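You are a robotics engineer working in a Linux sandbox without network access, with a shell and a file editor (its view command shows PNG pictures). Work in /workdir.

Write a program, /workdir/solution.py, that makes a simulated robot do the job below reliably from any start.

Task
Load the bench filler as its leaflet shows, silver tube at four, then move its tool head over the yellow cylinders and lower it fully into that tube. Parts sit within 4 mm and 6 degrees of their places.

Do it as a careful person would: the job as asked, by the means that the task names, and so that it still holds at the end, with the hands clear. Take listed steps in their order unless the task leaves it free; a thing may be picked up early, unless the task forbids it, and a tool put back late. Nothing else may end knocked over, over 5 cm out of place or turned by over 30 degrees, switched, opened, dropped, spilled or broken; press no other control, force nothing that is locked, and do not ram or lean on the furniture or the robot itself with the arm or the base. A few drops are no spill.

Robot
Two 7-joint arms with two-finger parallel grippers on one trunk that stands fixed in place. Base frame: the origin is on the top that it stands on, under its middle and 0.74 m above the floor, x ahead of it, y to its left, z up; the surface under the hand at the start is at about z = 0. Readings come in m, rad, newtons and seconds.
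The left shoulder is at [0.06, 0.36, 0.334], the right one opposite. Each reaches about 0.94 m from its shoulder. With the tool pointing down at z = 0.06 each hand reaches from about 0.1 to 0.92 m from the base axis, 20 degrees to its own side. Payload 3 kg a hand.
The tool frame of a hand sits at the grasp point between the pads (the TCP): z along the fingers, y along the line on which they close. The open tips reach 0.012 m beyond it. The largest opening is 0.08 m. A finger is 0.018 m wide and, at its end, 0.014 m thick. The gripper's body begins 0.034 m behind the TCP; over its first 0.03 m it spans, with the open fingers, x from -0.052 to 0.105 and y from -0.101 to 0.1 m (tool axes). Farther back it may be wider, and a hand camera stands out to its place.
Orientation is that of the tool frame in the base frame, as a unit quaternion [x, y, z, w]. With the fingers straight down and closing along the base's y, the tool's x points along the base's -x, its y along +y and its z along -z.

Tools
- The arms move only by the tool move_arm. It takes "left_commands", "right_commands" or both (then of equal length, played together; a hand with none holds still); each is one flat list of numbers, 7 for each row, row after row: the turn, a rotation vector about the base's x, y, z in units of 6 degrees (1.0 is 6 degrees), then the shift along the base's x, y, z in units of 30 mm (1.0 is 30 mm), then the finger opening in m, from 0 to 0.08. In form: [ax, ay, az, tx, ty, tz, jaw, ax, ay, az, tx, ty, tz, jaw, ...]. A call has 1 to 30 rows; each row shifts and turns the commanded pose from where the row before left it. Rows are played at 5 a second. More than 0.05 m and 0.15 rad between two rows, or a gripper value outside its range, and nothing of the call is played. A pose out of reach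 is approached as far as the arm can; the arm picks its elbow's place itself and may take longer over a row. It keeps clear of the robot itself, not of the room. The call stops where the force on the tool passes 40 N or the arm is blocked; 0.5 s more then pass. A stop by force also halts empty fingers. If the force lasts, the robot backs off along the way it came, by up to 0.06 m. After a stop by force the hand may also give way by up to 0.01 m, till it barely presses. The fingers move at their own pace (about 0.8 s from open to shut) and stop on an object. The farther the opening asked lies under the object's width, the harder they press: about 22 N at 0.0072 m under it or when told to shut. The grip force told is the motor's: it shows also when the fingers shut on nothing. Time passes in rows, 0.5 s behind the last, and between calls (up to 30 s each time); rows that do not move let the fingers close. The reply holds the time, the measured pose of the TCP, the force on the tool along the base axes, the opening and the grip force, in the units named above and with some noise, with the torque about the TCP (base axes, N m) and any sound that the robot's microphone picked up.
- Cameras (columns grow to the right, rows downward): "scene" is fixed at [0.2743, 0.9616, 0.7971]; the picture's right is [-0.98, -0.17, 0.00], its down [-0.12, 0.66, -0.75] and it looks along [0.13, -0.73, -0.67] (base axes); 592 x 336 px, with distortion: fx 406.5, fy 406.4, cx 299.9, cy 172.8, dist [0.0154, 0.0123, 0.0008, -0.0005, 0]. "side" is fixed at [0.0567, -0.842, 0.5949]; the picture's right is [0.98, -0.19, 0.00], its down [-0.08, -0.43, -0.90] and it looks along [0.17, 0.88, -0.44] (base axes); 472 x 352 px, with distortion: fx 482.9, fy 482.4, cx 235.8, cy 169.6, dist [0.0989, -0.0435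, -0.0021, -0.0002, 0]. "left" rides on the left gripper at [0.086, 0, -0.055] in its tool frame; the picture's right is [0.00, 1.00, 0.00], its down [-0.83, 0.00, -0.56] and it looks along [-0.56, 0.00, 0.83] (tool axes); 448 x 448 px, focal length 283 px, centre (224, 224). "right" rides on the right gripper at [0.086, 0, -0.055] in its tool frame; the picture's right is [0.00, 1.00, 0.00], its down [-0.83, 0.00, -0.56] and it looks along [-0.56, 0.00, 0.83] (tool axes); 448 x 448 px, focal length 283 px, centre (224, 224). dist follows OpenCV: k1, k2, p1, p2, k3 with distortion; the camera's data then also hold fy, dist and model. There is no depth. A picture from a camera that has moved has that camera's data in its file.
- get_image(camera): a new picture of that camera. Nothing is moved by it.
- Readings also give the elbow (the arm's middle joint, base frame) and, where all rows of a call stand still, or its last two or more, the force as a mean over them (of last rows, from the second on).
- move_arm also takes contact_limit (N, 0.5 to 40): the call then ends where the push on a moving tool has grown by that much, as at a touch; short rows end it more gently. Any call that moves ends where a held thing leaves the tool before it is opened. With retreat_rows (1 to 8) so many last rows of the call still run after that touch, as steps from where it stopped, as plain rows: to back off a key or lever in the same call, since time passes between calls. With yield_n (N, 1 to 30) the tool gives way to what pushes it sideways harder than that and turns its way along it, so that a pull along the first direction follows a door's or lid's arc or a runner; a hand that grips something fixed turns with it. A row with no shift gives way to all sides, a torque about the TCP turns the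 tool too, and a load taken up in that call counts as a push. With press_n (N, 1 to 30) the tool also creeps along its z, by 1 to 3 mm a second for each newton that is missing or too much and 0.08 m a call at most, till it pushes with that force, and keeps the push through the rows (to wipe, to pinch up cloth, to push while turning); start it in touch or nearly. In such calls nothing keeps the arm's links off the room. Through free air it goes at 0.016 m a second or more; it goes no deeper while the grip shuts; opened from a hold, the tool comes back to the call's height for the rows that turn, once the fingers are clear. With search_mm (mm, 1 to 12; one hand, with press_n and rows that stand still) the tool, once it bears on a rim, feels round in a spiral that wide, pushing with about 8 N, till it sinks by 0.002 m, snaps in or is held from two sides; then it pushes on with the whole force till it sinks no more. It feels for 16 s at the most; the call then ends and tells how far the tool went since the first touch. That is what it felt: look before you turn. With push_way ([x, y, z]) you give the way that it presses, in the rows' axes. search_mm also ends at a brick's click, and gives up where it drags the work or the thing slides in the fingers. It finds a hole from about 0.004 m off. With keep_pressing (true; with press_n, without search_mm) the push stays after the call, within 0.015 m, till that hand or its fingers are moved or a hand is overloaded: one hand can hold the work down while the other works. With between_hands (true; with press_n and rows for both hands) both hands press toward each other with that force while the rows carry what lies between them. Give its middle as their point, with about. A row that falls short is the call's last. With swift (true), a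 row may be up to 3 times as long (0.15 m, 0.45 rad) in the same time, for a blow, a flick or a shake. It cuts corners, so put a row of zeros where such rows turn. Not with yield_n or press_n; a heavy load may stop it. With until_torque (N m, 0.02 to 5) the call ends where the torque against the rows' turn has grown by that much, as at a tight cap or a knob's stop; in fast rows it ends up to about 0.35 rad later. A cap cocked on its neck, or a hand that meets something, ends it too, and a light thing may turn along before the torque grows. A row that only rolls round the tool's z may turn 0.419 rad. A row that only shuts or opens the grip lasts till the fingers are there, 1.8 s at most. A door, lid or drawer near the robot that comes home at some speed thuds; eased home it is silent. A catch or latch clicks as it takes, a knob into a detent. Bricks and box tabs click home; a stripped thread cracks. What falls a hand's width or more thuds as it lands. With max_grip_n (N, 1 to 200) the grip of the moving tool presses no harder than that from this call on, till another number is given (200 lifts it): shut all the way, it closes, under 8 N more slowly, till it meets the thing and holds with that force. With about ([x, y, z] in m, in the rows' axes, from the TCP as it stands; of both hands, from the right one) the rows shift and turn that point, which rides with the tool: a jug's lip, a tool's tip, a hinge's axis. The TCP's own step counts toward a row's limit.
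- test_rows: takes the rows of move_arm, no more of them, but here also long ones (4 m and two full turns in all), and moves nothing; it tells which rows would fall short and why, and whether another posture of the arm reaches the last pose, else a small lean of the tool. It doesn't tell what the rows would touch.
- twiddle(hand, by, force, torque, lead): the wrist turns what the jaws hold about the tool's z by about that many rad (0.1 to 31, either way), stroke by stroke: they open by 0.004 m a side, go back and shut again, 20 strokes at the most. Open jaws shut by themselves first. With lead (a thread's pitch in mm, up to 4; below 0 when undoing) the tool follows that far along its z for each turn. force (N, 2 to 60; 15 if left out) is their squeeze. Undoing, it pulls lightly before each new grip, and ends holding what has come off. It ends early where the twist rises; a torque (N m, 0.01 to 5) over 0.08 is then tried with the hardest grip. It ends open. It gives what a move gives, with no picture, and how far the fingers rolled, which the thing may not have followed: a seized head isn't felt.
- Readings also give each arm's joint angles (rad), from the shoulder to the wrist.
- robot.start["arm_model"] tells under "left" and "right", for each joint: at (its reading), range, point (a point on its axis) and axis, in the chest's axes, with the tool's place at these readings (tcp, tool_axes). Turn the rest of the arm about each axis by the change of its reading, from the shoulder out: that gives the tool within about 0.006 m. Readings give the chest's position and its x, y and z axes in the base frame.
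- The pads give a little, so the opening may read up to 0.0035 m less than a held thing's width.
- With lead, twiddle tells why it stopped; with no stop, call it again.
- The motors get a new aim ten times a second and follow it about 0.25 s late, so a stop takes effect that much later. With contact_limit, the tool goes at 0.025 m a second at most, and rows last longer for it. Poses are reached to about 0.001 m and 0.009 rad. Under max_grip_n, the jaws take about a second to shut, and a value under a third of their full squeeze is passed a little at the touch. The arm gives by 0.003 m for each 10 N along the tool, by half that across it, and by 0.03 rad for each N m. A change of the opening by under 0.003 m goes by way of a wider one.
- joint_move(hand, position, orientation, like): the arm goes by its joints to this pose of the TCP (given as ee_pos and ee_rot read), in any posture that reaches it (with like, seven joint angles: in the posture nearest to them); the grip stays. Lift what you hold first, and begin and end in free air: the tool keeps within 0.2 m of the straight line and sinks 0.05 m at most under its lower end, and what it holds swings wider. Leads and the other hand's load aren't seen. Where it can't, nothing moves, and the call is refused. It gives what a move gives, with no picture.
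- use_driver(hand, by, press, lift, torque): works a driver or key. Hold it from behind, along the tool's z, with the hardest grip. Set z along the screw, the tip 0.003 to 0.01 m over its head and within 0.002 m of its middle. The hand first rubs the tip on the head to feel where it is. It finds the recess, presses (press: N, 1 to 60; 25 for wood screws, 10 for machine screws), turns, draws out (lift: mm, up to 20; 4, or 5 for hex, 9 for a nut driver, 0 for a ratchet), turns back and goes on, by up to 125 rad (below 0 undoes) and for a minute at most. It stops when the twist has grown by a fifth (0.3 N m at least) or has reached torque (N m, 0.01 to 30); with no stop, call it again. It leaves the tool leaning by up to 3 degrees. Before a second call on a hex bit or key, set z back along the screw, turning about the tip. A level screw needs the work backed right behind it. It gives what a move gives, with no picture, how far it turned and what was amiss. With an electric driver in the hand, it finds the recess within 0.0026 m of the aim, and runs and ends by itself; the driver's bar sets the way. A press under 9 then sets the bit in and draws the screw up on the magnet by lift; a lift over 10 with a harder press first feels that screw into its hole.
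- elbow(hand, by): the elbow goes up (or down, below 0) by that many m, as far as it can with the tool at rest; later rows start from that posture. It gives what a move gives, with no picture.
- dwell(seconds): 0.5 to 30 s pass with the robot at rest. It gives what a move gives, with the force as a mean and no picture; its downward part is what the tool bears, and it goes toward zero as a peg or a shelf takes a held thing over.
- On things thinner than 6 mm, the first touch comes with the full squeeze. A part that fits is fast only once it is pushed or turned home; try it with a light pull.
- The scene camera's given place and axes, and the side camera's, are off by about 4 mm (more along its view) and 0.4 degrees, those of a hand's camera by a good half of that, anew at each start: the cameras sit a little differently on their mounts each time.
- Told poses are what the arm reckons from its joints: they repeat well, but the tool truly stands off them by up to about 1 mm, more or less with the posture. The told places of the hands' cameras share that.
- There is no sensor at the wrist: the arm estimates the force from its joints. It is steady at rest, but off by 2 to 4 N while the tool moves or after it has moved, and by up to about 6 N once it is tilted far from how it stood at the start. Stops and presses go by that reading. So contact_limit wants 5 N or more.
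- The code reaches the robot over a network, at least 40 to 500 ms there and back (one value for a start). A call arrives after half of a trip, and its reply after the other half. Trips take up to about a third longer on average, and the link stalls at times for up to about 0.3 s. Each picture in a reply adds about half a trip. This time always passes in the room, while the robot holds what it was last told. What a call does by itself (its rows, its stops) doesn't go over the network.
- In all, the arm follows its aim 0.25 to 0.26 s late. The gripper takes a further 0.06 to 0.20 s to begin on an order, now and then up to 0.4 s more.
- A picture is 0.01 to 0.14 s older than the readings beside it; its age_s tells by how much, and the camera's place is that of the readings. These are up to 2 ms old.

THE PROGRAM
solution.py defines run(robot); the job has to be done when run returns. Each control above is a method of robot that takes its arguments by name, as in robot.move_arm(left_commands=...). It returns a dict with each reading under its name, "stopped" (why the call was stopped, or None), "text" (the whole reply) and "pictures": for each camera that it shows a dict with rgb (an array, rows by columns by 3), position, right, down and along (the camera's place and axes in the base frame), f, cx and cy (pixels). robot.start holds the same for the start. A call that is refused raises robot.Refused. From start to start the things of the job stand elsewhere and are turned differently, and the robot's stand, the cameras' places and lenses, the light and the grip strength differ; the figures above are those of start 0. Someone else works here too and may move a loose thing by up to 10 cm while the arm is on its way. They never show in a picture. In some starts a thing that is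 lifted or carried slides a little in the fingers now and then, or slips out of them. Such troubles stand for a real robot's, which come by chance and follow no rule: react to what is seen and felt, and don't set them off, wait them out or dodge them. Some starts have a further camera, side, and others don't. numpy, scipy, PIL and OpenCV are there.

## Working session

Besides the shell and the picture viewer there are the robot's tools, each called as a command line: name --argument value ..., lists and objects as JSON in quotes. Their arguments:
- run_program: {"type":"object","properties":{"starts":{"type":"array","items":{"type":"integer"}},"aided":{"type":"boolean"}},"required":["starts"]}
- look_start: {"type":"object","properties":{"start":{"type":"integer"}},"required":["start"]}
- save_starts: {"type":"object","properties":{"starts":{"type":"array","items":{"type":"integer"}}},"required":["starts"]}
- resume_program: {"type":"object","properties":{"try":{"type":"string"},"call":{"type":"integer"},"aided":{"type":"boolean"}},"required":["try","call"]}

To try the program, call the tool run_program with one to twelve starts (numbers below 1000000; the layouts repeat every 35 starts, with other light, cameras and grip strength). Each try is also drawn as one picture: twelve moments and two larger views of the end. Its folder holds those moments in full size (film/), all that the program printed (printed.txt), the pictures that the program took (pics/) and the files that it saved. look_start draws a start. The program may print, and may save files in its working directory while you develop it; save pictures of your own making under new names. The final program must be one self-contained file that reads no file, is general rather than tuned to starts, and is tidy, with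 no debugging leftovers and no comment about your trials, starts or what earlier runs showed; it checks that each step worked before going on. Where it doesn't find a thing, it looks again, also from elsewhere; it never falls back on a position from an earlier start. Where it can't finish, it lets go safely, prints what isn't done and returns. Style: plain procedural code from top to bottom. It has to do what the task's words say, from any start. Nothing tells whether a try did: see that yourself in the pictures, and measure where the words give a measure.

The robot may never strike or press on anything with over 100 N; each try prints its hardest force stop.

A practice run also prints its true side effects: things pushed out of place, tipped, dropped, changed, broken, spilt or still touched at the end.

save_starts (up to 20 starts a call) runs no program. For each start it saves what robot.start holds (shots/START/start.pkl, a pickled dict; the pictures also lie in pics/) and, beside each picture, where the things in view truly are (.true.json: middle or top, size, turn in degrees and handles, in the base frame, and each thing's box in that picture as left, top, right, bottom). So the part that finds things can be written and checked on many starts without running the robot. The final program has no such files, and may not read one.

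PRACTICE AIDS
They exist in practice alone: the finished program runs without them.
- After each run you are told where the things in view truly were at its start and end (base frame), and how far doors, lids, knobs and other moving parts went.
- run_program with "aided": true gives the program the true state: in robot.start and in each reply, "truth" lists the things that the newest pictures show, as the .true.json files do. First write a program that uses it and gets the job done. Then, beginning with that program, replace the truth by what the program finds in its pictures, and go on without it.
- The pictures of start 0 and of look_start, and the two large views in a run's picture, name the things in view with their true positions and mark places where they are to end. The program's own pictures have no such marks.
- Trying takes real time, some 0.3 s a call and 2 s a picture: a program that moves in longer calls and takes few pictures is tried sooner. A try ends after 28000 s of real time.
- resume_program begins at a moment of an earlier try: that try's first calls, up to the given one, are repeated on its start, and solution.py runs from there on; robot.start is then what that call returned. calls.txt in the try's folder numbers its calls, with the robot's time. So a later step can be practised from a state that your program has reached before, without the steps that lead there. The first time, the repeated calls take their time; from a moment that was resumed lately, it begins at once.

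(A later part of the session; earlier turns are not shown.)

```bash
cd /workdir && cat src/e_see.py
```

```text
# ---------------------------------------------------------------- pictures

def camera_pose(job, hand, picture):
    """A hand camera's pose as it is told, but tied to the place that is read for the tool."""
    axes = np.column_stack([picture["right"], picture["down"], picture["along"]])
    return frame(tool(job, hand)[:3, 3] + axes @ CAMERA[:3, :3].T @ CAMERA[:3, 3], axes)


def finger_solids(pose, jaw):
    return [box(pose, (-x, x), sorted((s * (jaw / 2 + y0), s * (jaw / 2 + y1))), z)
            for s in (-1, 1) for x, y0, y1, z in ((0.0095, -0.001, 0.015, (-0.009, 0.013)),
                                                  (0.0105, 0.002, 0.021, (-0.02, -0.005)),
                                                  (0.011, 0.008, 0.028, (-0.045, -0.014)))]


def shoot(job, hand):
    """A picture from a hand's camera, with the channels in which edges are sought."""
    job["now"] = job["robot"].dwell(seconds=0.5)
    picture = job["robot"].get_image(camera=hand)["pictures"][hand]
    colour = np.sqrt(cv2.GaussianBlur(np.asarray(picture["rgb"], np.float32), (0, 0), 0.7) / 128)
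    red, green, blue = np.moveaxis(colour, 2, 0)
    light = colour.mean(axis=2)
    return {"hand": hand, "pose": camera_pose(job, hand, picture) @ job["mount"][hand],
            "f": picture["f"], "centre": np.array([picture["cx"], picture["cy"]]) - 0.5,
            "fingers": finger_solids(tool(job, hand), opening(job, hand)),
            "colour": colour, "light": light, "dark": -light, "white": np.percentile(light, 70),
            "yellow": np.minimum(red, green) - blue, "red": red - np.maximum(green, blue)}


def project(view, points):
    local = apply(inverse(view["pose"]), points)
    return view["centre"] + view["f"] * local[..., :2] / np.maximum(local[..., 2:], 0.01)


def on_level(view, pixels, height):
    """Where the lines of sight through pixels meet a level plane."""
    flat = (np.asarray(pixels, float) - view["centre"]) / view["f"]
    rays = flat @ view["pose"][:3, :2].T + view["pose"][:3, 2]
    eye = view["pose"][:3, 3]
    return eye + rays * (height - eye[2]) / np.minimum(rays[..., 2:], -1e-3)


def in_picture(view, pixels, border=2):
    size = np.array(view["light"].shape[::-1])
    return np.all((pixels >= border) & (pixels <= size - 1 - border), axis=-1)


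def sample(image, pixels):
    if image.ndim == 3:
        return np.stack([sample(image[..., k], pixels) for k in range(image.shape[2])], axis=-1)
    return ndimage.map_coordinates(image, [pixels[..., 1], pixels[..., 0]], order=1, mode="nearest")


def hidden(eye, points, solids):
    """Which of the points lie in or behind one of the solids."""
    covered = np.zeros(len(points), bool)
    for solid in solids:
        to_solid, half, rounding = solid
        start = apply(to_solid, eye)
        size = half + [rounding, rounding, 0]
        t = (np.array([[-size], [size]]) - start) / (apply(to_solid, points) - start + 1e-12)
        first = np.maximum(t.min(axis=0).max(axis=1), 0)
        last = np.minimum(t.max(axis=0).min(axis=1), 1)
        hit = first < last
        if hit.any():
            shares = np.linspace(first[hit], last[hit], 9)[..., None]
            covered[hit] |= distance(solid, eye + shares * (points[hit] - eye)).min(axis=0) < 0
    return covered


def visible(view, points, solids):
    return (in_picture(view, project(view, points))
            & ~hidden(view["pose"][:3, 3], points, solids + view["fingers"]))


# ---------------------------------------------------------------- fitting shapes to edges

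HUE = 0.18


def block(x, y, z):
    return np.array(list(itertools.product(x, y, z)), float)


def lathe(*rings):
    """The corners of a round piece, given as (radius, height) pairs."""
    angles = np.linspace(0, 2 * np.pi, 40, endpoint=False)
    return np.array([(r * np.cos(a), r * np.sin(a), z) for r, z in rings for a in angles])


def both(half, middle=0.0):
    return middle - half, middle + half


def bevelled(middle, half, bevel):
    return np.vstack([block(*map(both, half - less, middle)) for less in bevel * (1 - np.eye(3))])


LABEL_PIECES = [block(both(0.0066), both(0.0082), [0]) + label for label in LABELS]
DIVIDER_PIECES = [block(both(0.029), both(0.0072, y * PITCH), [0.0223]) for y in np.arange(-1.5, 2)]
HOLDER_PIECES = [bevelled((0, 0, 0.005), (0.02785, 0.02785, 0.00445), 0.00115),
                 lathe((0.02275, 0.009), (0.02275, 0.0681), (0.02185, HOLDER_HEIGHT))]
TUBE_PIECES = [lathe((0.0128, 0), (0.0128, 0.09), (NECK_RADIUS, 0.0945)),
               lathe((NECK_RADIUS, 0.09), (NECK_RADIUS, TUBE_HEIGHT))]
MOUTH = lathe((NECK_RADIUS - 0.001, TUBE_HEIGHT))

# A shape lists channels, each with the convex pieces that together stand out in it. Where two
# outlines run close together, the first one counts.
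SHAPES = {
    "labels": {"light": LABEL_PIECES},
    "tray": {"light": LABEL_PIECES + DIVIDER_PIECES},
    "holder": {"yellow": HOLDER_PIECES},
    "sunk holder": {"yellow": [np.maximum(corners, [-1, -1, 0.0066]) for corners in HOLDER_PIECES]},
    "tube": {"dark": [MOUTH], "colour": TUBE_PIECES},
    "held tube": {"colour": TUBE_PIECES, "dark": [MOUTH]},
    "handle": {"red": [bevelled((HANDLE_X, 0, HANDLE_Z), (0.0225, 0.0105, 0.0095), 0.0025)]},
}


def outline(view, pose, pieces, solids, taken):
    """Points on the pieces' visible outline, away from the taken pixels, and its normals there."""
    eye = apply(inverse(pose), view["pose"][:3, 3])
    points, normals, hulls = [np.zeros((0, 3))], [np.zeros((0, 2))], []
    for corners in pieces:
        if np.ptp(corners[:, 2]) == 0 and unit(eye - corners[0])[2] < 0.25:
            continue
        pixels = project(view, apply(pose, corners))
        order = cv2.convexHull(pixels.astype(np.float32), returnPoints=False)[:, 0]
        order = np.append(order, order[0])
        sides = np.diff(pixels[order], axis=0)
        outward = unit(sides)[:, ::-1] * [1, -1]
        way = np.append(0, np.cumsum(length(sides)))
        count = int(np.clip(way[-1] / 2, 8, 300))
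        at = np.interp((np.arange(count) + 0.5) * way[-1] / count, way, np.arange(len(way)))
        side = np.minimum(at.astype(int), len(sides) - 1)
        first, second = corners[order[side]], corners[order[side + 1]]
        points.append(first + (at - side)[:, None] * (second - first))
        normals.append(outward[side])
        hulls.append((outward, np.sum(outward * pixels[order[:-1]], axis=1)))
    points, normals = np.vstack(points), np.vstack(normals)
    keep = visible(view, apply(pose, points), solids)
    beyond = project(view, apply(pose, points)) + normals
    keep &= np.all(length(beyond[:, None] - taken) > 6, axis=1)
    for outward, limits in hulls:
        keep &= np.any(beyond @ outward.T > limits, axis=1)
    return points[keep], normals[keep]


def edges(image, pixels, normals, reach):
    """How far along each normal the image falls most (in colour: changes most), and how much."""
    steps = np.arange(-reach - 0.5, reach + 0.6, 0.5)
    spots = pixels[:, None] + steps[:, None] * normals[:, None]
    fall = sum(sample(image, spots - normals[:, None] + aside)
               - sample(image, spots + normals[:, None] + aside)
               for s in (-0.8, 0.8) for aside in [normals[:, None, ::-1] * [s, -s]]) / 2
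    if image.ndim == 3:
        fall = length(fall)
    before, here, after = fall[:, :-2], fall[:, 1:-1], fall[:, 2:]
    peaks = np.where((here > before) & (here >= after), np.maximum(here, 0), 0)
    best = (np.arange(len(pixels)),
            np.argmax(np.sqrt(peaks) / (1 + (steps[1:-1] / reach) ** 2), axis=1))
    bend = np.minimum(before + after - 2 * here, -1e-6)
    return steps[1:-1][best[1]] + np.clip((before - after) / bend / 4, -0.3, 0.3)[best], peaks[best]


def fit(view, shape, pose, spread, solids, reaches=(9, 6, 4, 3, 3), pivot=np.eye(4)):
    """The pose near a guess that the picture shows, and the share of its outline that fits.

    The spread tells how far the guess may be off, as a shift and a turn of the pivot, a frame
    in the shape. Each round seeks edges within its reach in pixels. Hue is blurred in the
    pictures, so the rounds of shortest reach go by the whole colour.
    """
    spread = np.append(spread, 0.3)
    x = np.zeros(7)
    for reach in reaches:
        poses = [nudged(pose @ pivot, x[:6] + step) @ inverse(pivot)
                 for step in 1e-5 * np.eye(7, 6, -1)]
        slopes, misses, trust, ways, pixels = [], [], [], [], np.zeros((0, 2))
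        for channel, pieces in SHAPES[shape].items():
            points, normals = outline(view, poses[0], pieces, solids, pixels)
            pixels, *moved = [project(view, apply(near, points)) for near in poses]
            sharp = reach <= 3 and channel in ("yellow", "red")
            offset, contrast = edges(view["colour" if sharp else channel], pixels, normals, reach)
            if sharp:
                contrast *= ((sample(view[channel], pixels - 3 * normals) > HUE)
                             & (sample(view[channel], pixels + 3 * normals) < HUE + 0.05))
            slopes.append(np.column_stack([*np.sum((moved - pixels) * normals, axis=2) / 1e-5,
                                           np.ones(len(points))]))
            misses.append(offset - x[6])
            ways.append(normals)
            trust.append(np.clip((contrast - 0.03) / 0.07, 0, 1))
        slopes, misses, trust = np.vstack(slopes), np.concatenate(misses), np.concatenate(trust)
        step = np.zeros(7)
        for scale in np.geomspace(reach, reach / 4, 5):
            weighted = slopes.T * trust / (1 + ((misses - slopes @ step) / scale) ** 2) ** 2
            step = np.linalg.solve(weighted @ slopes + np.diag(2 / spread ** 2),
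                                   weighted @ misses - 2 * x / spread ** 2)
        x += step
    matched = np.sqrt(trust) * np.clip(1.6 - np.abs(misses - slopes @ step), 0, 1)
    rarity = np.sum(np.vstack(ways) @ np.vstack(ways).T > 0.95, axis=1) ** -0.5
    return (nudged(pose @ pivot, x[:6]) @ inverse(pivot),
            min(matched.sum() / max(len(trust), 30), matched @ rarity / max(rarity.sum(), 1)))


def peaks_of(image, size, count):
    """The pixels of the highest local maxima."""
    rows, columns = np.nonzero(image == ndimage.maximum_filter(image, size))
    order = np.argsort(-image[rows, columns])[:count]
    return np.column_stack([columns, rows])[order]


def spot_filler(view):
    """The filler's pose, from five white labels in a row beside five dark nests, or None."""
    blur = 0.0035 * view["f"] / (view["pose"][2, 3] - LABEL_Z)
    light = cv2.GaussianBlur(view["light"], (0, 0), blur)
    peaks = peaks_of(light - cv2.GaussianBlur(light, (0, 0), 2 * blur), int(4 * blur), 250)
    spots = on_level(view, peaks, LABEL_Z)
    black = np.vstack([LABELS + by for by in ((-LABEL_X, 0, 0), (0, -0.022, 0), (0, 0.022, 0))])
    best, found = 1.05, None
    for a, b in spots[np.argwhere(np.abs(length(spots[:, None] - spots) - 4 * PITCH) < 0.018)]:
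        pose = frame((a + b) / 2, turn(2, np.arctan2(b[0] - a[0], a[1] - b[1]))) @ frame(-LABELS[2])
        stretch = [1, length(a - b) / (4 * PITCH), 1]
        contrast = (sample(light, project(view, apply(pose, LABELS * stretch))).min()
                    / sample(light, project(view, apply(pose, black * stretch))).max())
        if contrast > best:
            best, found = contrast, pose
    if found is None:
        return None
    spread = [0.005, 0.005, 0.01, 0.02, 1e-4, 0.03]
    found, share = fit(view, "labels", found, spread, [], (2 * blur, 2 * blur, 3, 3))
    log("filler contrast %.2f share %.2f" % (best, share))  #DBG
    return found if share > 0.7 else None


def fit_mounts(sightings):
    """How the cameras truly sit on the hands, and the filler's pose, from (view, filler) pairs."""
    def unpack(x):
        return ({"left": nudged(np.eye(4), x[:6]), "right": nudged(np.eye(4), x[6:12])},
                nudged(upright(sightings[0][1], 0.0), x[12:18]))

    def misses(x):
        mounts, filler = unpack(x)
        pixels = [project({**view, "pose": shifted(view["pose"], arm_error) @ mounts[view["hand"]]},
                          apply(filler, LABELS)) - project(view, apply(seen, LABELS))
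                  for (view, seen), arm_error in zip(sightings, x[18:].reshape(-1, 3))]
        return np.append(np.ravel(pixels) / 0.15, x / spread)

    spread = np.array([0.0025, 0.0025, 0.005, 0.004, 0.004, 0.004] * 2
                      + [0.02, 0.02, 0.0006, 0.001, 0.001, 0.05] + [0.0003] * 3 * len(sightings))
    x = least_squares(misses, 0 * spread, x_scale=spread).x
    log("mounts", (1000 * x[[0, 1, 2, 6, 7, 8]]).round(1), np.degrees(x[[3, 4, 5, 9, 10, 11]]).round(2), "rms %.2f" % (0.15 * misses(x)[:-len(x)].std()), unpack(x)[1][:3, 3], np.degrees(unpack(x)[1][1, 0]).round(2))  #DBG
    return unpack(x)


def spot_head(job, view):
    """Reads the carriage's place and the head's depth from the red handle; returns success."""
    red = cv2.GaussianBlur(np.float32(view["red"] > HUE + 0.07), (0, 0), 12)
    to_filler = inverse(job["filler"])
    eye = apply(to_filler, view["pose"][:3, 3])
    for point in apply(to_filler, on_level(view, peaks_of(red, 25, 3), HANDLE_Z)):
        _, y, z = eye + (point - eye) * (HANDLE_X - eye[0]) / (point[0] - eye[0])
        if abs(z - HANDLE_Z + HEAD_STROKE / 2) < HEAD_STROKE:
            pose, share = fit(view, "handle", job["filler"] @ frame((0, y, z - HANDLE_Z)),
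                              [1e-5, 0.01, 0.01, 1e-5, 1e-5, 1e-5], [])
            log("head", (to_filler @ pose)[1:3, 3], "share %.2f" % share)  #DBG
            if share > 0.6:
                job["carriage"], job["lowered"] = (to_filler @ pose)[1:3, 3] * [1, -1]
                return True
    return False
```

```bash
cd /workdir && cat src/f_find.py
```

```text
# ---------------------------------------------------------------- finding the parts

HEIGHT = {"holder": HOLDER_HEIGHT, "tube": TUBE_HEIGHT}
INSIDE = {"holder": lathe((0.022, 0.008), (0.015, 0.03), (0.015, 0.045), (0.015, 0.06))[::5],
          "tube": lathe(*[(0.005, z) for z in np.linspace(0.01, 0.11, 11)])[::10]}
LYING = {"holder": frame(UP * 0.025, turn(1, np.pi / 2 + 0.09)) @ frame(-UP * HOLDER_HEIGHT / 2),
         "tube": frame(UP * TUBE_RADIUS, turn(1, np.pi / 2)) @ frame(-UP * TUBE_HEIGHT / 2)}
FLOORS = {"rack": RACK_TOP, "tray": NEST_RIM, "strip": NEST_FLOOR, "plate": PLATE_TOP}
STILL_THERE, SURE, CERTAIN = 0.35, 0.48, 0.7
DULLEST_SILVER, BRIGHTEST_BLACK = 0.62, 0.77
CELL = 0.0016

# For each way that a part may rest: how far it may be off a guess, and its score's handicap.
STATES = {"seated": ([0.001, 0.001, 2e-5, 0.002, 0.002, 0.01], 0.0),
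          "standing": ([0.008, 0.008, 5e-5, 0.001, 0.001, 0.3], 0.08),
          "lying": ([0.008, 0.008, 1e-4, 0.002, 0.002, 0.3], 0.12),
          "free": ([0.008, 0.008, 0.008, 0.2, 0.2, 0.2], 0.22)}

# For a held part: its shape, how far it may be off, and by how much equal fits may differ.
HELD = {"holder": ("holder", [0.004, 0.0007, 0.005, 0.015, 0.1, 0.05], 0.0),
        "tube": ("held tube", [0.001, 0.0005, 0.005, 0.008, 0.1, 0.05], 0.08)}

# A loose tube's fit is tried again from nearby: with another slope, moved along, moved aside.
REFINEMENTS = ((0, 0, 0.008), (0.45, 0.024, 0), (0.2, 0.011, 0))


def parts_of(job, kind):
    return [part for part in job["parts"] if part["kind"] == kind]


def forget(job, part):
    job["parts"] = [other for other in job["parts"] if other is not part]
    job["last seen"] = middle_of(part["kind"], part["pose"])
    log("  forget", part["kind"], part["name"], job["last seen"])  #DBG


def middle_of(kind, pose):
    return apply(pose, UP * HEIGHT[kind] / 2)


def seat(filler, kind, nest):
    return filler @ frame((0, NEST_Y[nest], NEST_FLOOR + BORE_FLOOR * (kind == "tube")))


def rack_slots(job):
    return [job["filler"] @ frame((RACK_X + k * RACK_PITCH, RACK_Y, RACK_FLOOR))
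            for k in range(-2, 3)]


def sockets(job, kind):
    """All places that are made for a part to stand in."""
    return [seat(job["filler"], kind, nest) for nest in NEST_Y] + rack_slots(job) * (kind == "tube")


def aligned(kind, target, pose):
    """The target, turned about its axis as near to the pose as the part's symmetry allows."""
    rot = target[:3, :3].T @ pose[:3, :3]
    spin = np.arctan2(rot[1, 0] - rot[0, 1], rot[0, 0] + rot[1, 1])
    if kind == "holder":
        spin = np.round(spin / (np.pi / 2)) * np.pi / 2
    return target @ frame(rot=turn(2, spin))


def nests_for(part):
    return [nest for nest in NEST_Y
            if part["kind"] == "holder" or part["silver"] == (nest == SILVER_NEST)]


def seated_at(job, part):
    """The nest in which a part sits as it should, or None."""
    for nest in nests_for(part):
        place = aligned(part["kind"], seat(job["filler"], part["kind"], nest), part["pose"])
        shift, swing = difference(place, part["pose"])
        if length(shift[:2]) < 0.0045 and abs(shift[2]) < 0.002 and length(swing) < 0.07:
            return nest
    return None


def loose(job, kind):
    return [part for part in parts_of(job, kind) if seated_at(job, part) is None]


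def unfilled(job, kind):
    return sorted(set(NEST_Y) - {seated_at(job, part) for part in parts_of(job, kind)})


def in_front(view, point, solids):
    """Those of the solids that may hide some of a part near the point."""
    line = np.linspace(view["pose"][:3, 3], point, 25)
    return [s for s in solids if np.any(distance(s, line) < np.linspace(0.02, 0.09, 25))]


def shows(view, kind, pose, solids, share):
    """Whether a part would lie within the picture, with that share of it unhidden."""
    points = apply(pose, INSIDE[kind])
    return (in_picture(view, project(view, points)).all()
            and visible(view, points, solids).mean() > share)


def end_on(view, kind, pose):
    """Whether a tube is seen so nearly along its axis that its outline tells little."""
    sight = unit(view["pose"][:3, 3] - middle_of(kind, pose))
    return kind == "tube" and abs(sight @ pose[:3, 2]) > 0.955


def flank(view, pose, solids):
    """The brightness along the visible side of a tube, against that of its surroundings."""
    side = unit(apply(inverse(pose), view["pose"][:3, 3]) * [1, 1, 0]) * TUBE_RADIUS
    points = apply(pose, [turn(2, (-0.6, 0, 0.6)) @ side + UP * z
                          for z in np.linspace(0.008, 0.105, 14)])
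    points = points[visible(view, points[:, 1], solids)]
    return np.median(sample(view["light"], project(view, points)), axis=1) / view["white"]


def on_table(job, point):
    return -0.14 < point[0] < WALL_X + 0.02 and -1.1 < apply(inverse(job["filler"]), point)[1] < 0.65


def floor_at(job, point):
    """The height of the table under a point, or of the rack, tray or plate that stands there."""
    solids, low = filler_solids(job), point * [1, 1, 0] + UP * 0.004
    return next((top for name, top in FLOORS.items() if distance(solids[name], low) < 0), 0.0)


def over_floor(job, view, pixel, height):
    """The first point on a line of sight that is no more than a height over the floor there."""
    for floor in FLOORS.values():
        point = on_level(view, pixel, floor + height)
        if floor_at(job, point) >= floor:
            return point
    return on_level(view, pixel, height)


def can_rest(kind, pose, solids):
    """Whether a part would be borne on both sides of its middle, and not be sunk into anything."""
    body = part_balls(kind, pose)
    gap = np.min([body[:, 2]] + [distance(s, body[:, :3]) for s in solids], axis=0) - body[:, 3]
    props = (body[gap < 0.008, :2] - middle_of(kind, pose)[:2]) @ unit(pose[:2, 2])
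    return gap.min() > -0.014 and np.any(props > -0.015) and np.any(props < 0.015)


def judge(view, kind, guess, state, solids):
    """A part near a guess, as far off it as its state allows, with a score of up to 1."""
    spread, handicap = STATES[state]
    middle = middle_of(kind, guess)
    reach = max((spread[0] + 0.003) * view["f"] / length(middle - view["pose"][:3, 3]), 5)
    shape = "sunk holder" if (kind, state) == ("holder", "seated") else kind
    pose, share = fit(view, shape, guess, spread, solids, (*np.geomspace(reach, 4, 4), 3, 3),
                      inverse(guess) @ frame(middle))
    inside = apply(pose, INSIDE[kind])
    pixels = project(view, inside[visible(view, inside, solids)])
    yellow = sample(view["yellow"], pixels) > HUE + 0.07
    share *= np.sum(yellow == (kind == "holder")) / max(len(yellow), 0.3 * len(inside))
    if kind == "tube":
        light = flank(view, pose, solids)
        share *= len(light) > 2 and np.mean(np.abs(light - np.median(light)) < 0.2) ** 2
    if state != "seated":
        share *= min(1, 0.6 + 0.5 * len(yellow) / len(inside)) - 0.4 * (not can_rest(kind, pose, solids))
    return {"kind": kind, "pose": pose, "state": state, "score": share - handicap}


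def best_of(view, kind, guesses, solids, best=None):
    """The part that fits best of (pose, state) guesses; a good fit spares the unlikelier states."""
    for guess, state in sorted(guesses, key=lambda guess: STATES[guess[1]][1]):
        if not best or state == best["state"] or best["score"] < 0.96 - 1.5 * STATES[state][1]:
            part = judge(view, kind, guess, state, solids)
            if not best or part["score"] > best["score"]:
                best = part
    return best


def locate(job, view, kind, guesses, solids):
    """The part that the picture shows at the place of some guesses, or None."""
    near = [(socket, "seated") for socket in sockets(job, kind)
            if length(middle_of(kind, socket) - middle_of(kind, guesses[0][0])) < 0.03]
    part = best_of(view, kind, near + [guess for guess in guesses if guess[1] != "seated"], solids)
    for slope, along, aside in REFINEMENTS * (kind == "tube"):
        if part["state"] in ("lying", "free") and part["score"] > STILL_THERE:
            middle, axis = middle_of(kind, part["pose"]), part["pose"][:3, 2]
            shift = axis * along + unit(np.cross(axis, middle - view["pose"][:3, 3])) * aside
            guesses = [guess for s in (0, -1, 1) for guess in
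                       tube_poses(job, view, middle + s * shift, axis, {0, -slope, slope})]
            part = best_of(view, kind, guesses, solids, part)
    middle = middle_of(kind, part["pose"])
    flat = frame((*middle[:2], floor_at(job, middle)),
                 turn(2, np.arctan2(part["pose"][1, 2], part["pose"][0, 2]))) @ LYING[kind]
    if abs(tilt(part["pose"]) - tilt(flat)) < 0.1 and abs(middle - middle_of(kind, flat))[2] < 0.004:
        part.update(pose=flat, state="lying")
    if part["score"] > 0.3: log("  locate", kind, part["state"], "%.2f" % part["score"], against(kind, part["pose"]))  #DBG
    return part if part["score"] > SURE else None


def laid(kind, middle, heading, lean):
    """The pose of a part whose axis leans from the upright toward a heading."""
    return frame(middle, turn(2, heading) @ turn(1, lean)) @ frame(-UP * HEIGHT[kind] / 2)


def holder_poses(job, view, pixel):
    """The (pose, state) guesses for a holder whose middle is seen at a pixel."""
    return [(laid("holder", over_floor(job, view, pixel, height), heading, lean), state)
            for state, lean, height, headings in (("standing", 0, 0.035, (0, 30, 60)),
                                                  ("lying", 1.66, 0.025, range(0, 360, 30)),
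                                                  ("free", 0.15, 0.035, range(0, 360, 90)),
                                                  ("free", 1.57, 0.025, range(0, 360, 30)),
                                                  ("free", 0.7, 0.035, range(0, 360, 45)))
            for heading in np.radians(headings)]


def holder_guesses(job, view):
    """The guesses for each yellow patch that no known holder accounts for."""
    mask = np.uint8(ndimage.binary_fill_holes(view["yellow"] > HUE + 0.07))
    for _ in range(8):
        for part, corners in itertools.product(parts_of(job, "holder"), HOLDER_PIECES):
            pixels = project(view, apply(part["pose"], corners * [1.1, 1.1, 1]))
            cv2.fillConvexPoly(mask, cv2.convexHull(pixels.astype(np.int32)), 0)
        depth = cv2.distanceTransform(np.pad(mask, 1), cv2.DIST_L2, 5)[1:-1, 1:-1]
        pixel = peaks_of(cv2.GaussianBlur(depth, (0, 0), 3), 3, 1)[0]
        point = on_level(view, pixel, HOLDER_HEIGHT / 2)
        radius = depth[pixel[1], pixel[0]]
        if radius < 5:
            return
        cv2.circle(mask, pixel.tolist(), int(1.5 * radius), 0, -1)
        if radius * length(point - view["pose"][:3, 3]) / view["f"] > 0.015 and on_table(job, point):
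            yield holder_poses(job, view, pixel)


def from_above(view, image, plane, cells):
    """The image as it lies on a level plane, in square cells round the plane's origin."""
    corners = block(both(20), both(20), [0])
    warp = cv2.getPerspectiveTransform(np.float32(project(view, apply(plane, corners * CELL))),
                                       np.float32(corners[:, :2] + cells / 2))
    return cv2.warpPerspective(image, warp, (cells, cells), borderMode=cv2.BORDER_REPLICATE)


def edge_runs(flat, run, slack):
    """For each cell, how much of a run along its row has an edge within some cells of it."""
    flat = cv2.blur(flat, (7, 1))
    edge = cv2.absdiff(np.roll(flat, 1, 0), np.roll(flat, -1, 0))
    edge = np.minimum(edge / 0.1, 1) * (edge >= cv2.dilate(edge, np.ones((5, 1))))
    return cv2.blur(cv2.dilate(edge, np.ones((2 * slack + 1, 1))), (int(run / CELL) | 1, 1))


def bars(view, height, likely):
    """(score, middle, axis) of tube-sized bars at about a height, among the likely pixels."""
    middle, found = on_level(view, view["centre"], height), []
    cells = 2 * int(min(length(middle - view["pose"][:3, 3]), 0.35) / CELL)
    half, reach = round(TUBE_RADIUS / CELL), round(TUBE_HEIGHT / 2 / CELL)
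    for heading in np.radians(np.arange(0, 180, 7.5)):
        plane = frame(middle, turn(2, heading))
        flat = from_above(view, view["light"], plane, cells)
        side, end = edge_runs(flat, 0.075, 1), edge_runs(flat.T, 0.015, 6).T
        sides = np.sqrt(np.abs(np.roll(side, half, 0) * np.roll(side, -half, 0)))
        beyond = np.roll(sides, 2 * reach, 1) + np.roll(sides, -2 * reach, 1)
        score = ((sides - beyond / 4) * (1 + np.roll(end, reach, 1) + np.roll(end, -reach, 1)) / 3
                 * cv2.blur(from_above(view, likely, plane, cells), (2 * reach - 3, half + 3)))
        found += [(score[cell[1], cell[0]], apply(plane, [*(cell - cells / 2) * CELL, 0]), plane[:3, 0])
                  for cell in peaks_of(score, reach, 4)]
    return found


def mouths(view):
    """The pixels of dark spots that have the size of a standing tube's mouth."""
    radius = NECK_RADIUS * view["f"] / max(view["pose"][2, 3] - TUBE_HEIGHT, 0.1)
    dark, far = cv2.GaussianBlur(view["dark"], (0, 0), radius / 3), int(1.5 * radius)
    ring = cv2.circle(np.zeros((2 * far + 1,) * 2, np.uint8), (far, far), far, 1)
    return peaks_of(dark - cv2.dilate(dark, ring), 2 * far, 20)


def tube_poses(job, view, middle, axis, slopes):
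    """The (pose, state) guesses that look about like a tube with this middle and this axis."""
    sight, pixel = unit(middle - view["pose"][:3, 3]), project(view, middle)
    low, level = over_floor(job, view, pixel, TUBE_RADIUS), np.cross(np.cross(axis, sight), UP)
    tries = [(low, level, "lying"), (low, -level, "lying"),
             (over_floor(job, view, pixel, TUBE_HEIGHT / 2), UP, "standing")]
    tries += [(middle, sign * (axis + sight * slope), "free") for slope in slopes for sign in (1, -1)]
    return [(laid("tube", point, np.arctan2(y, x), np.arctan2(np.hypot(x, y), z)), state)
            for point, (x, y, z), state in tries]


def doubtful(part):
    return part["kind"] == "tube" and part["state"] != "seated" and part["score"] < CERTAIN


def sure_parts(job, kind):
    return [part for part in parts_of(job, kind) if not doubtful(part)]


def missing_shades(job):
    """The least and the most brightness that a missing tube may have."""
    silver = [tube["silver"] for tube in sure_parts(job, "tube")]
    return (DULLEST_SILVER if silver.count(False) >= len(NEST_Y) - 1 else 0,
            BRIGHTEST_BLACK if any(silver) else np.inf)


def tube_guesses(job, view):
    """The guesses for each socket, for each dark mouth and for the best bars."""
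    for socket in sockets(job, "tube"):
        yield [(socket, "seated")]
    for pixel in mouths(view):
        foot = over_floor(job, view, pixel, TUBE_HEIGHT) - UP * TUBE_HEIGHT
        if on_table(job, foot):
            yield [(frame(foot), "standing"), (frame(foot), "free")]
    least, most = np.multiply(missing_shades(job), view["white"]) - 0.08
    likely = np.float32((view["yellow"] < HUE) & (view["light"] > least) & (view["light"] < most))
    found = [bar for height in (0.015, 0.05, 0.09) if height < view["pose"][2, 3] - 0.08
             for bar in bars(view, height, likely) if bar[0] > 0.22 and on_table(job, bar[1])]
    solids, tried = scenery({**job, "parts": []}, FLOORS), []
    for _, middle, axis in sorted(found, key=lambda bar: -bar[0]):
        pixel = project(view, middle)
        if (len(tried) < 10 and all(length(on_level(view, pixel, p[2]) - p) > 0.02 for p in tried)
                and visible(view, middle[None], solids)[0]):
            tried.append(middle)
            yield tube_poses(job, view, middle, axis, (0, -0.6, 0.6, -1.4, 1.4))


def admit_tubes(job, found):
    """Fills up the sure tubes with the likeliest of the rest, and marks the silver one."""
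    least, most = missing_shades(job)
    known, found = sure_parts(job, "tube"), found + list(filter(doubtful, job["parts"]))
    job["parts"], new = parts_of(job, "holder") + known, []
    for tube in sorted(found, key=lambda tube: (doubtful(tube), -tube["score"])):
        if (least < tube["shine"] < most and len(known + new) < len(NEST_Y)
                and not part_at(job, "tube", tube["pose"])):
            job["parts"].append(tube)
            new.append(tube)
    if new and most == np.inf:
        brightest = max(new, key=lambda tube: (not doubtful(tube), tube["shine"]))
        limit = DULLEST_SILVER if len(known + new) == len(NEST_Y) else BRIGHTEST_BLACK
        for tube in new:
            tube["silver"] = bool(tube is brightest and tube["shine"] > limit)
    log("  shine", [(round(float(t["shine"]), 2), round(float(t["score"]), 2), t["silver"]) for t in new]) if new else None  #DBG


def part_at(job, kind, pose):
    """The known part that takes up a place, or None."""
    for part in parts_of(job, kind):
        if distance(part_solids(part)[0], middle_of(kind, pose)) < 0.35 * WIDTH[kind]:
            return part
    return None


def discover(job, view, kind):
    """Adds the parts of a kind that the picture shows and that are not known yet."""
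    def is_new(pose):
        return (not part_at(sure, kind, pose) and not end_on(view, kind, pose)
                and shows(view, kind, pose, solids, 0.3))

    tubes = []
    for guesses in (holder_guesses if kind == "holder" else tube_guesses)(job, view):
        sure = {**job, "parts": sure_parts(job, "holder") + sure_parts(job, "tube")}
        solids = in_front(view, middle_of(kind, guesses[0][0]), scenery(sure))
        guesses = [guess for guess in guesses if is_new(guess[0])]
        part = guesses and locate(job, view, kind, guesses, solids)
        if part and is_new(part["pose"]) and all(
                length(middle_of(kind, part["pose"]) - place) > 0.005 for place in job["disproved"]):
            part.update(name=next(job["names"]), silver=False)
            if kind == "holder":
                job["parts"].append(part)
            else:
                tubes.append({**part, "shine": np.median(flank(view, part["pose"], solids))})
    if kind == "tube":
        admit_tubes(job, tubes)


def review(job, view, parts):
    """Measures anew those of the parts that should be in plain view, or forgets them."""
    for part in parts:
        kind, pose, state = part["kind"], part["pose"], part["state"]
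        solids = in_front(view, middle_of(kind, pose), scenery(job, [part["name"]]))
        if not shows(view, kind, pose, solids, 0.45):
            continue
        if state == "seated" and seated_at(job, part):
            log("  check", kind, seated_at(job, part), "%.2f" % judge(view, kind, pose, state, solids)["score"])  #DBG
            if judge(view, kind, pose, state, solids)["score"] > STILL_THERE:
                continue
        guesses = [(pose, state), (pose, "free")]
        if kind == "holder":
            guesses += holder_poses(job, view, project(view, middle_of(kind, pose)))
        found = locate(job, view, kind, guesses, solids)
        if found:
            part.update(found)
        else:
            forget(job, part)
            job["disproved"].append(job["last seen"])


def fit_held(view, kind, pose, tcp, solids):
    """A held part's pose, where it may have slid or swung between the pads, and the fit's share.

    Of fits that are about as good, the one that assumes the least swing is taken.
    """
    shape, spread, as_good = HELD[kind]
    axes = np.column_stack([np.cross(tcp[:3, 1], pose[:3, 2]), tcp[:3, 1], pose[:3, 2]])
    pads = frame(tcp[:3, 3], Rotation.from_matrix(axes).as_matrix())
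    solids, pivot = in_front(view, middle_of(kind, pose), solids), inverse(pose) @ pads
    if end_on(view, kind, pose):
        return pose, 0.0
    fits = [fit(view, shape, pose, [2e-4, 2e-4, 0.002, 0.002, 0.002, 0.01], solids, (6, 4, 3, 3), pivot)]
    fits += [fit(view, shape, shifted(nudged(pads, [0, 0, 0, 0, swing, 0]), -UP * slide)
                 @ inverse(pivot), spread, solids, (16, 11, 7, 4, 3, 3), pivot)
             for slide in (0, 0.006, 0.014) for swing in (0, -0.05, 0.05, -0.13, 0.13, -0.28, 0.28)]
    best = max(share for _, share in fits)
    return fits[0] if fits[0][1] > best - as_good else next(f for f in fits if f[1] > best - 0.02)
```

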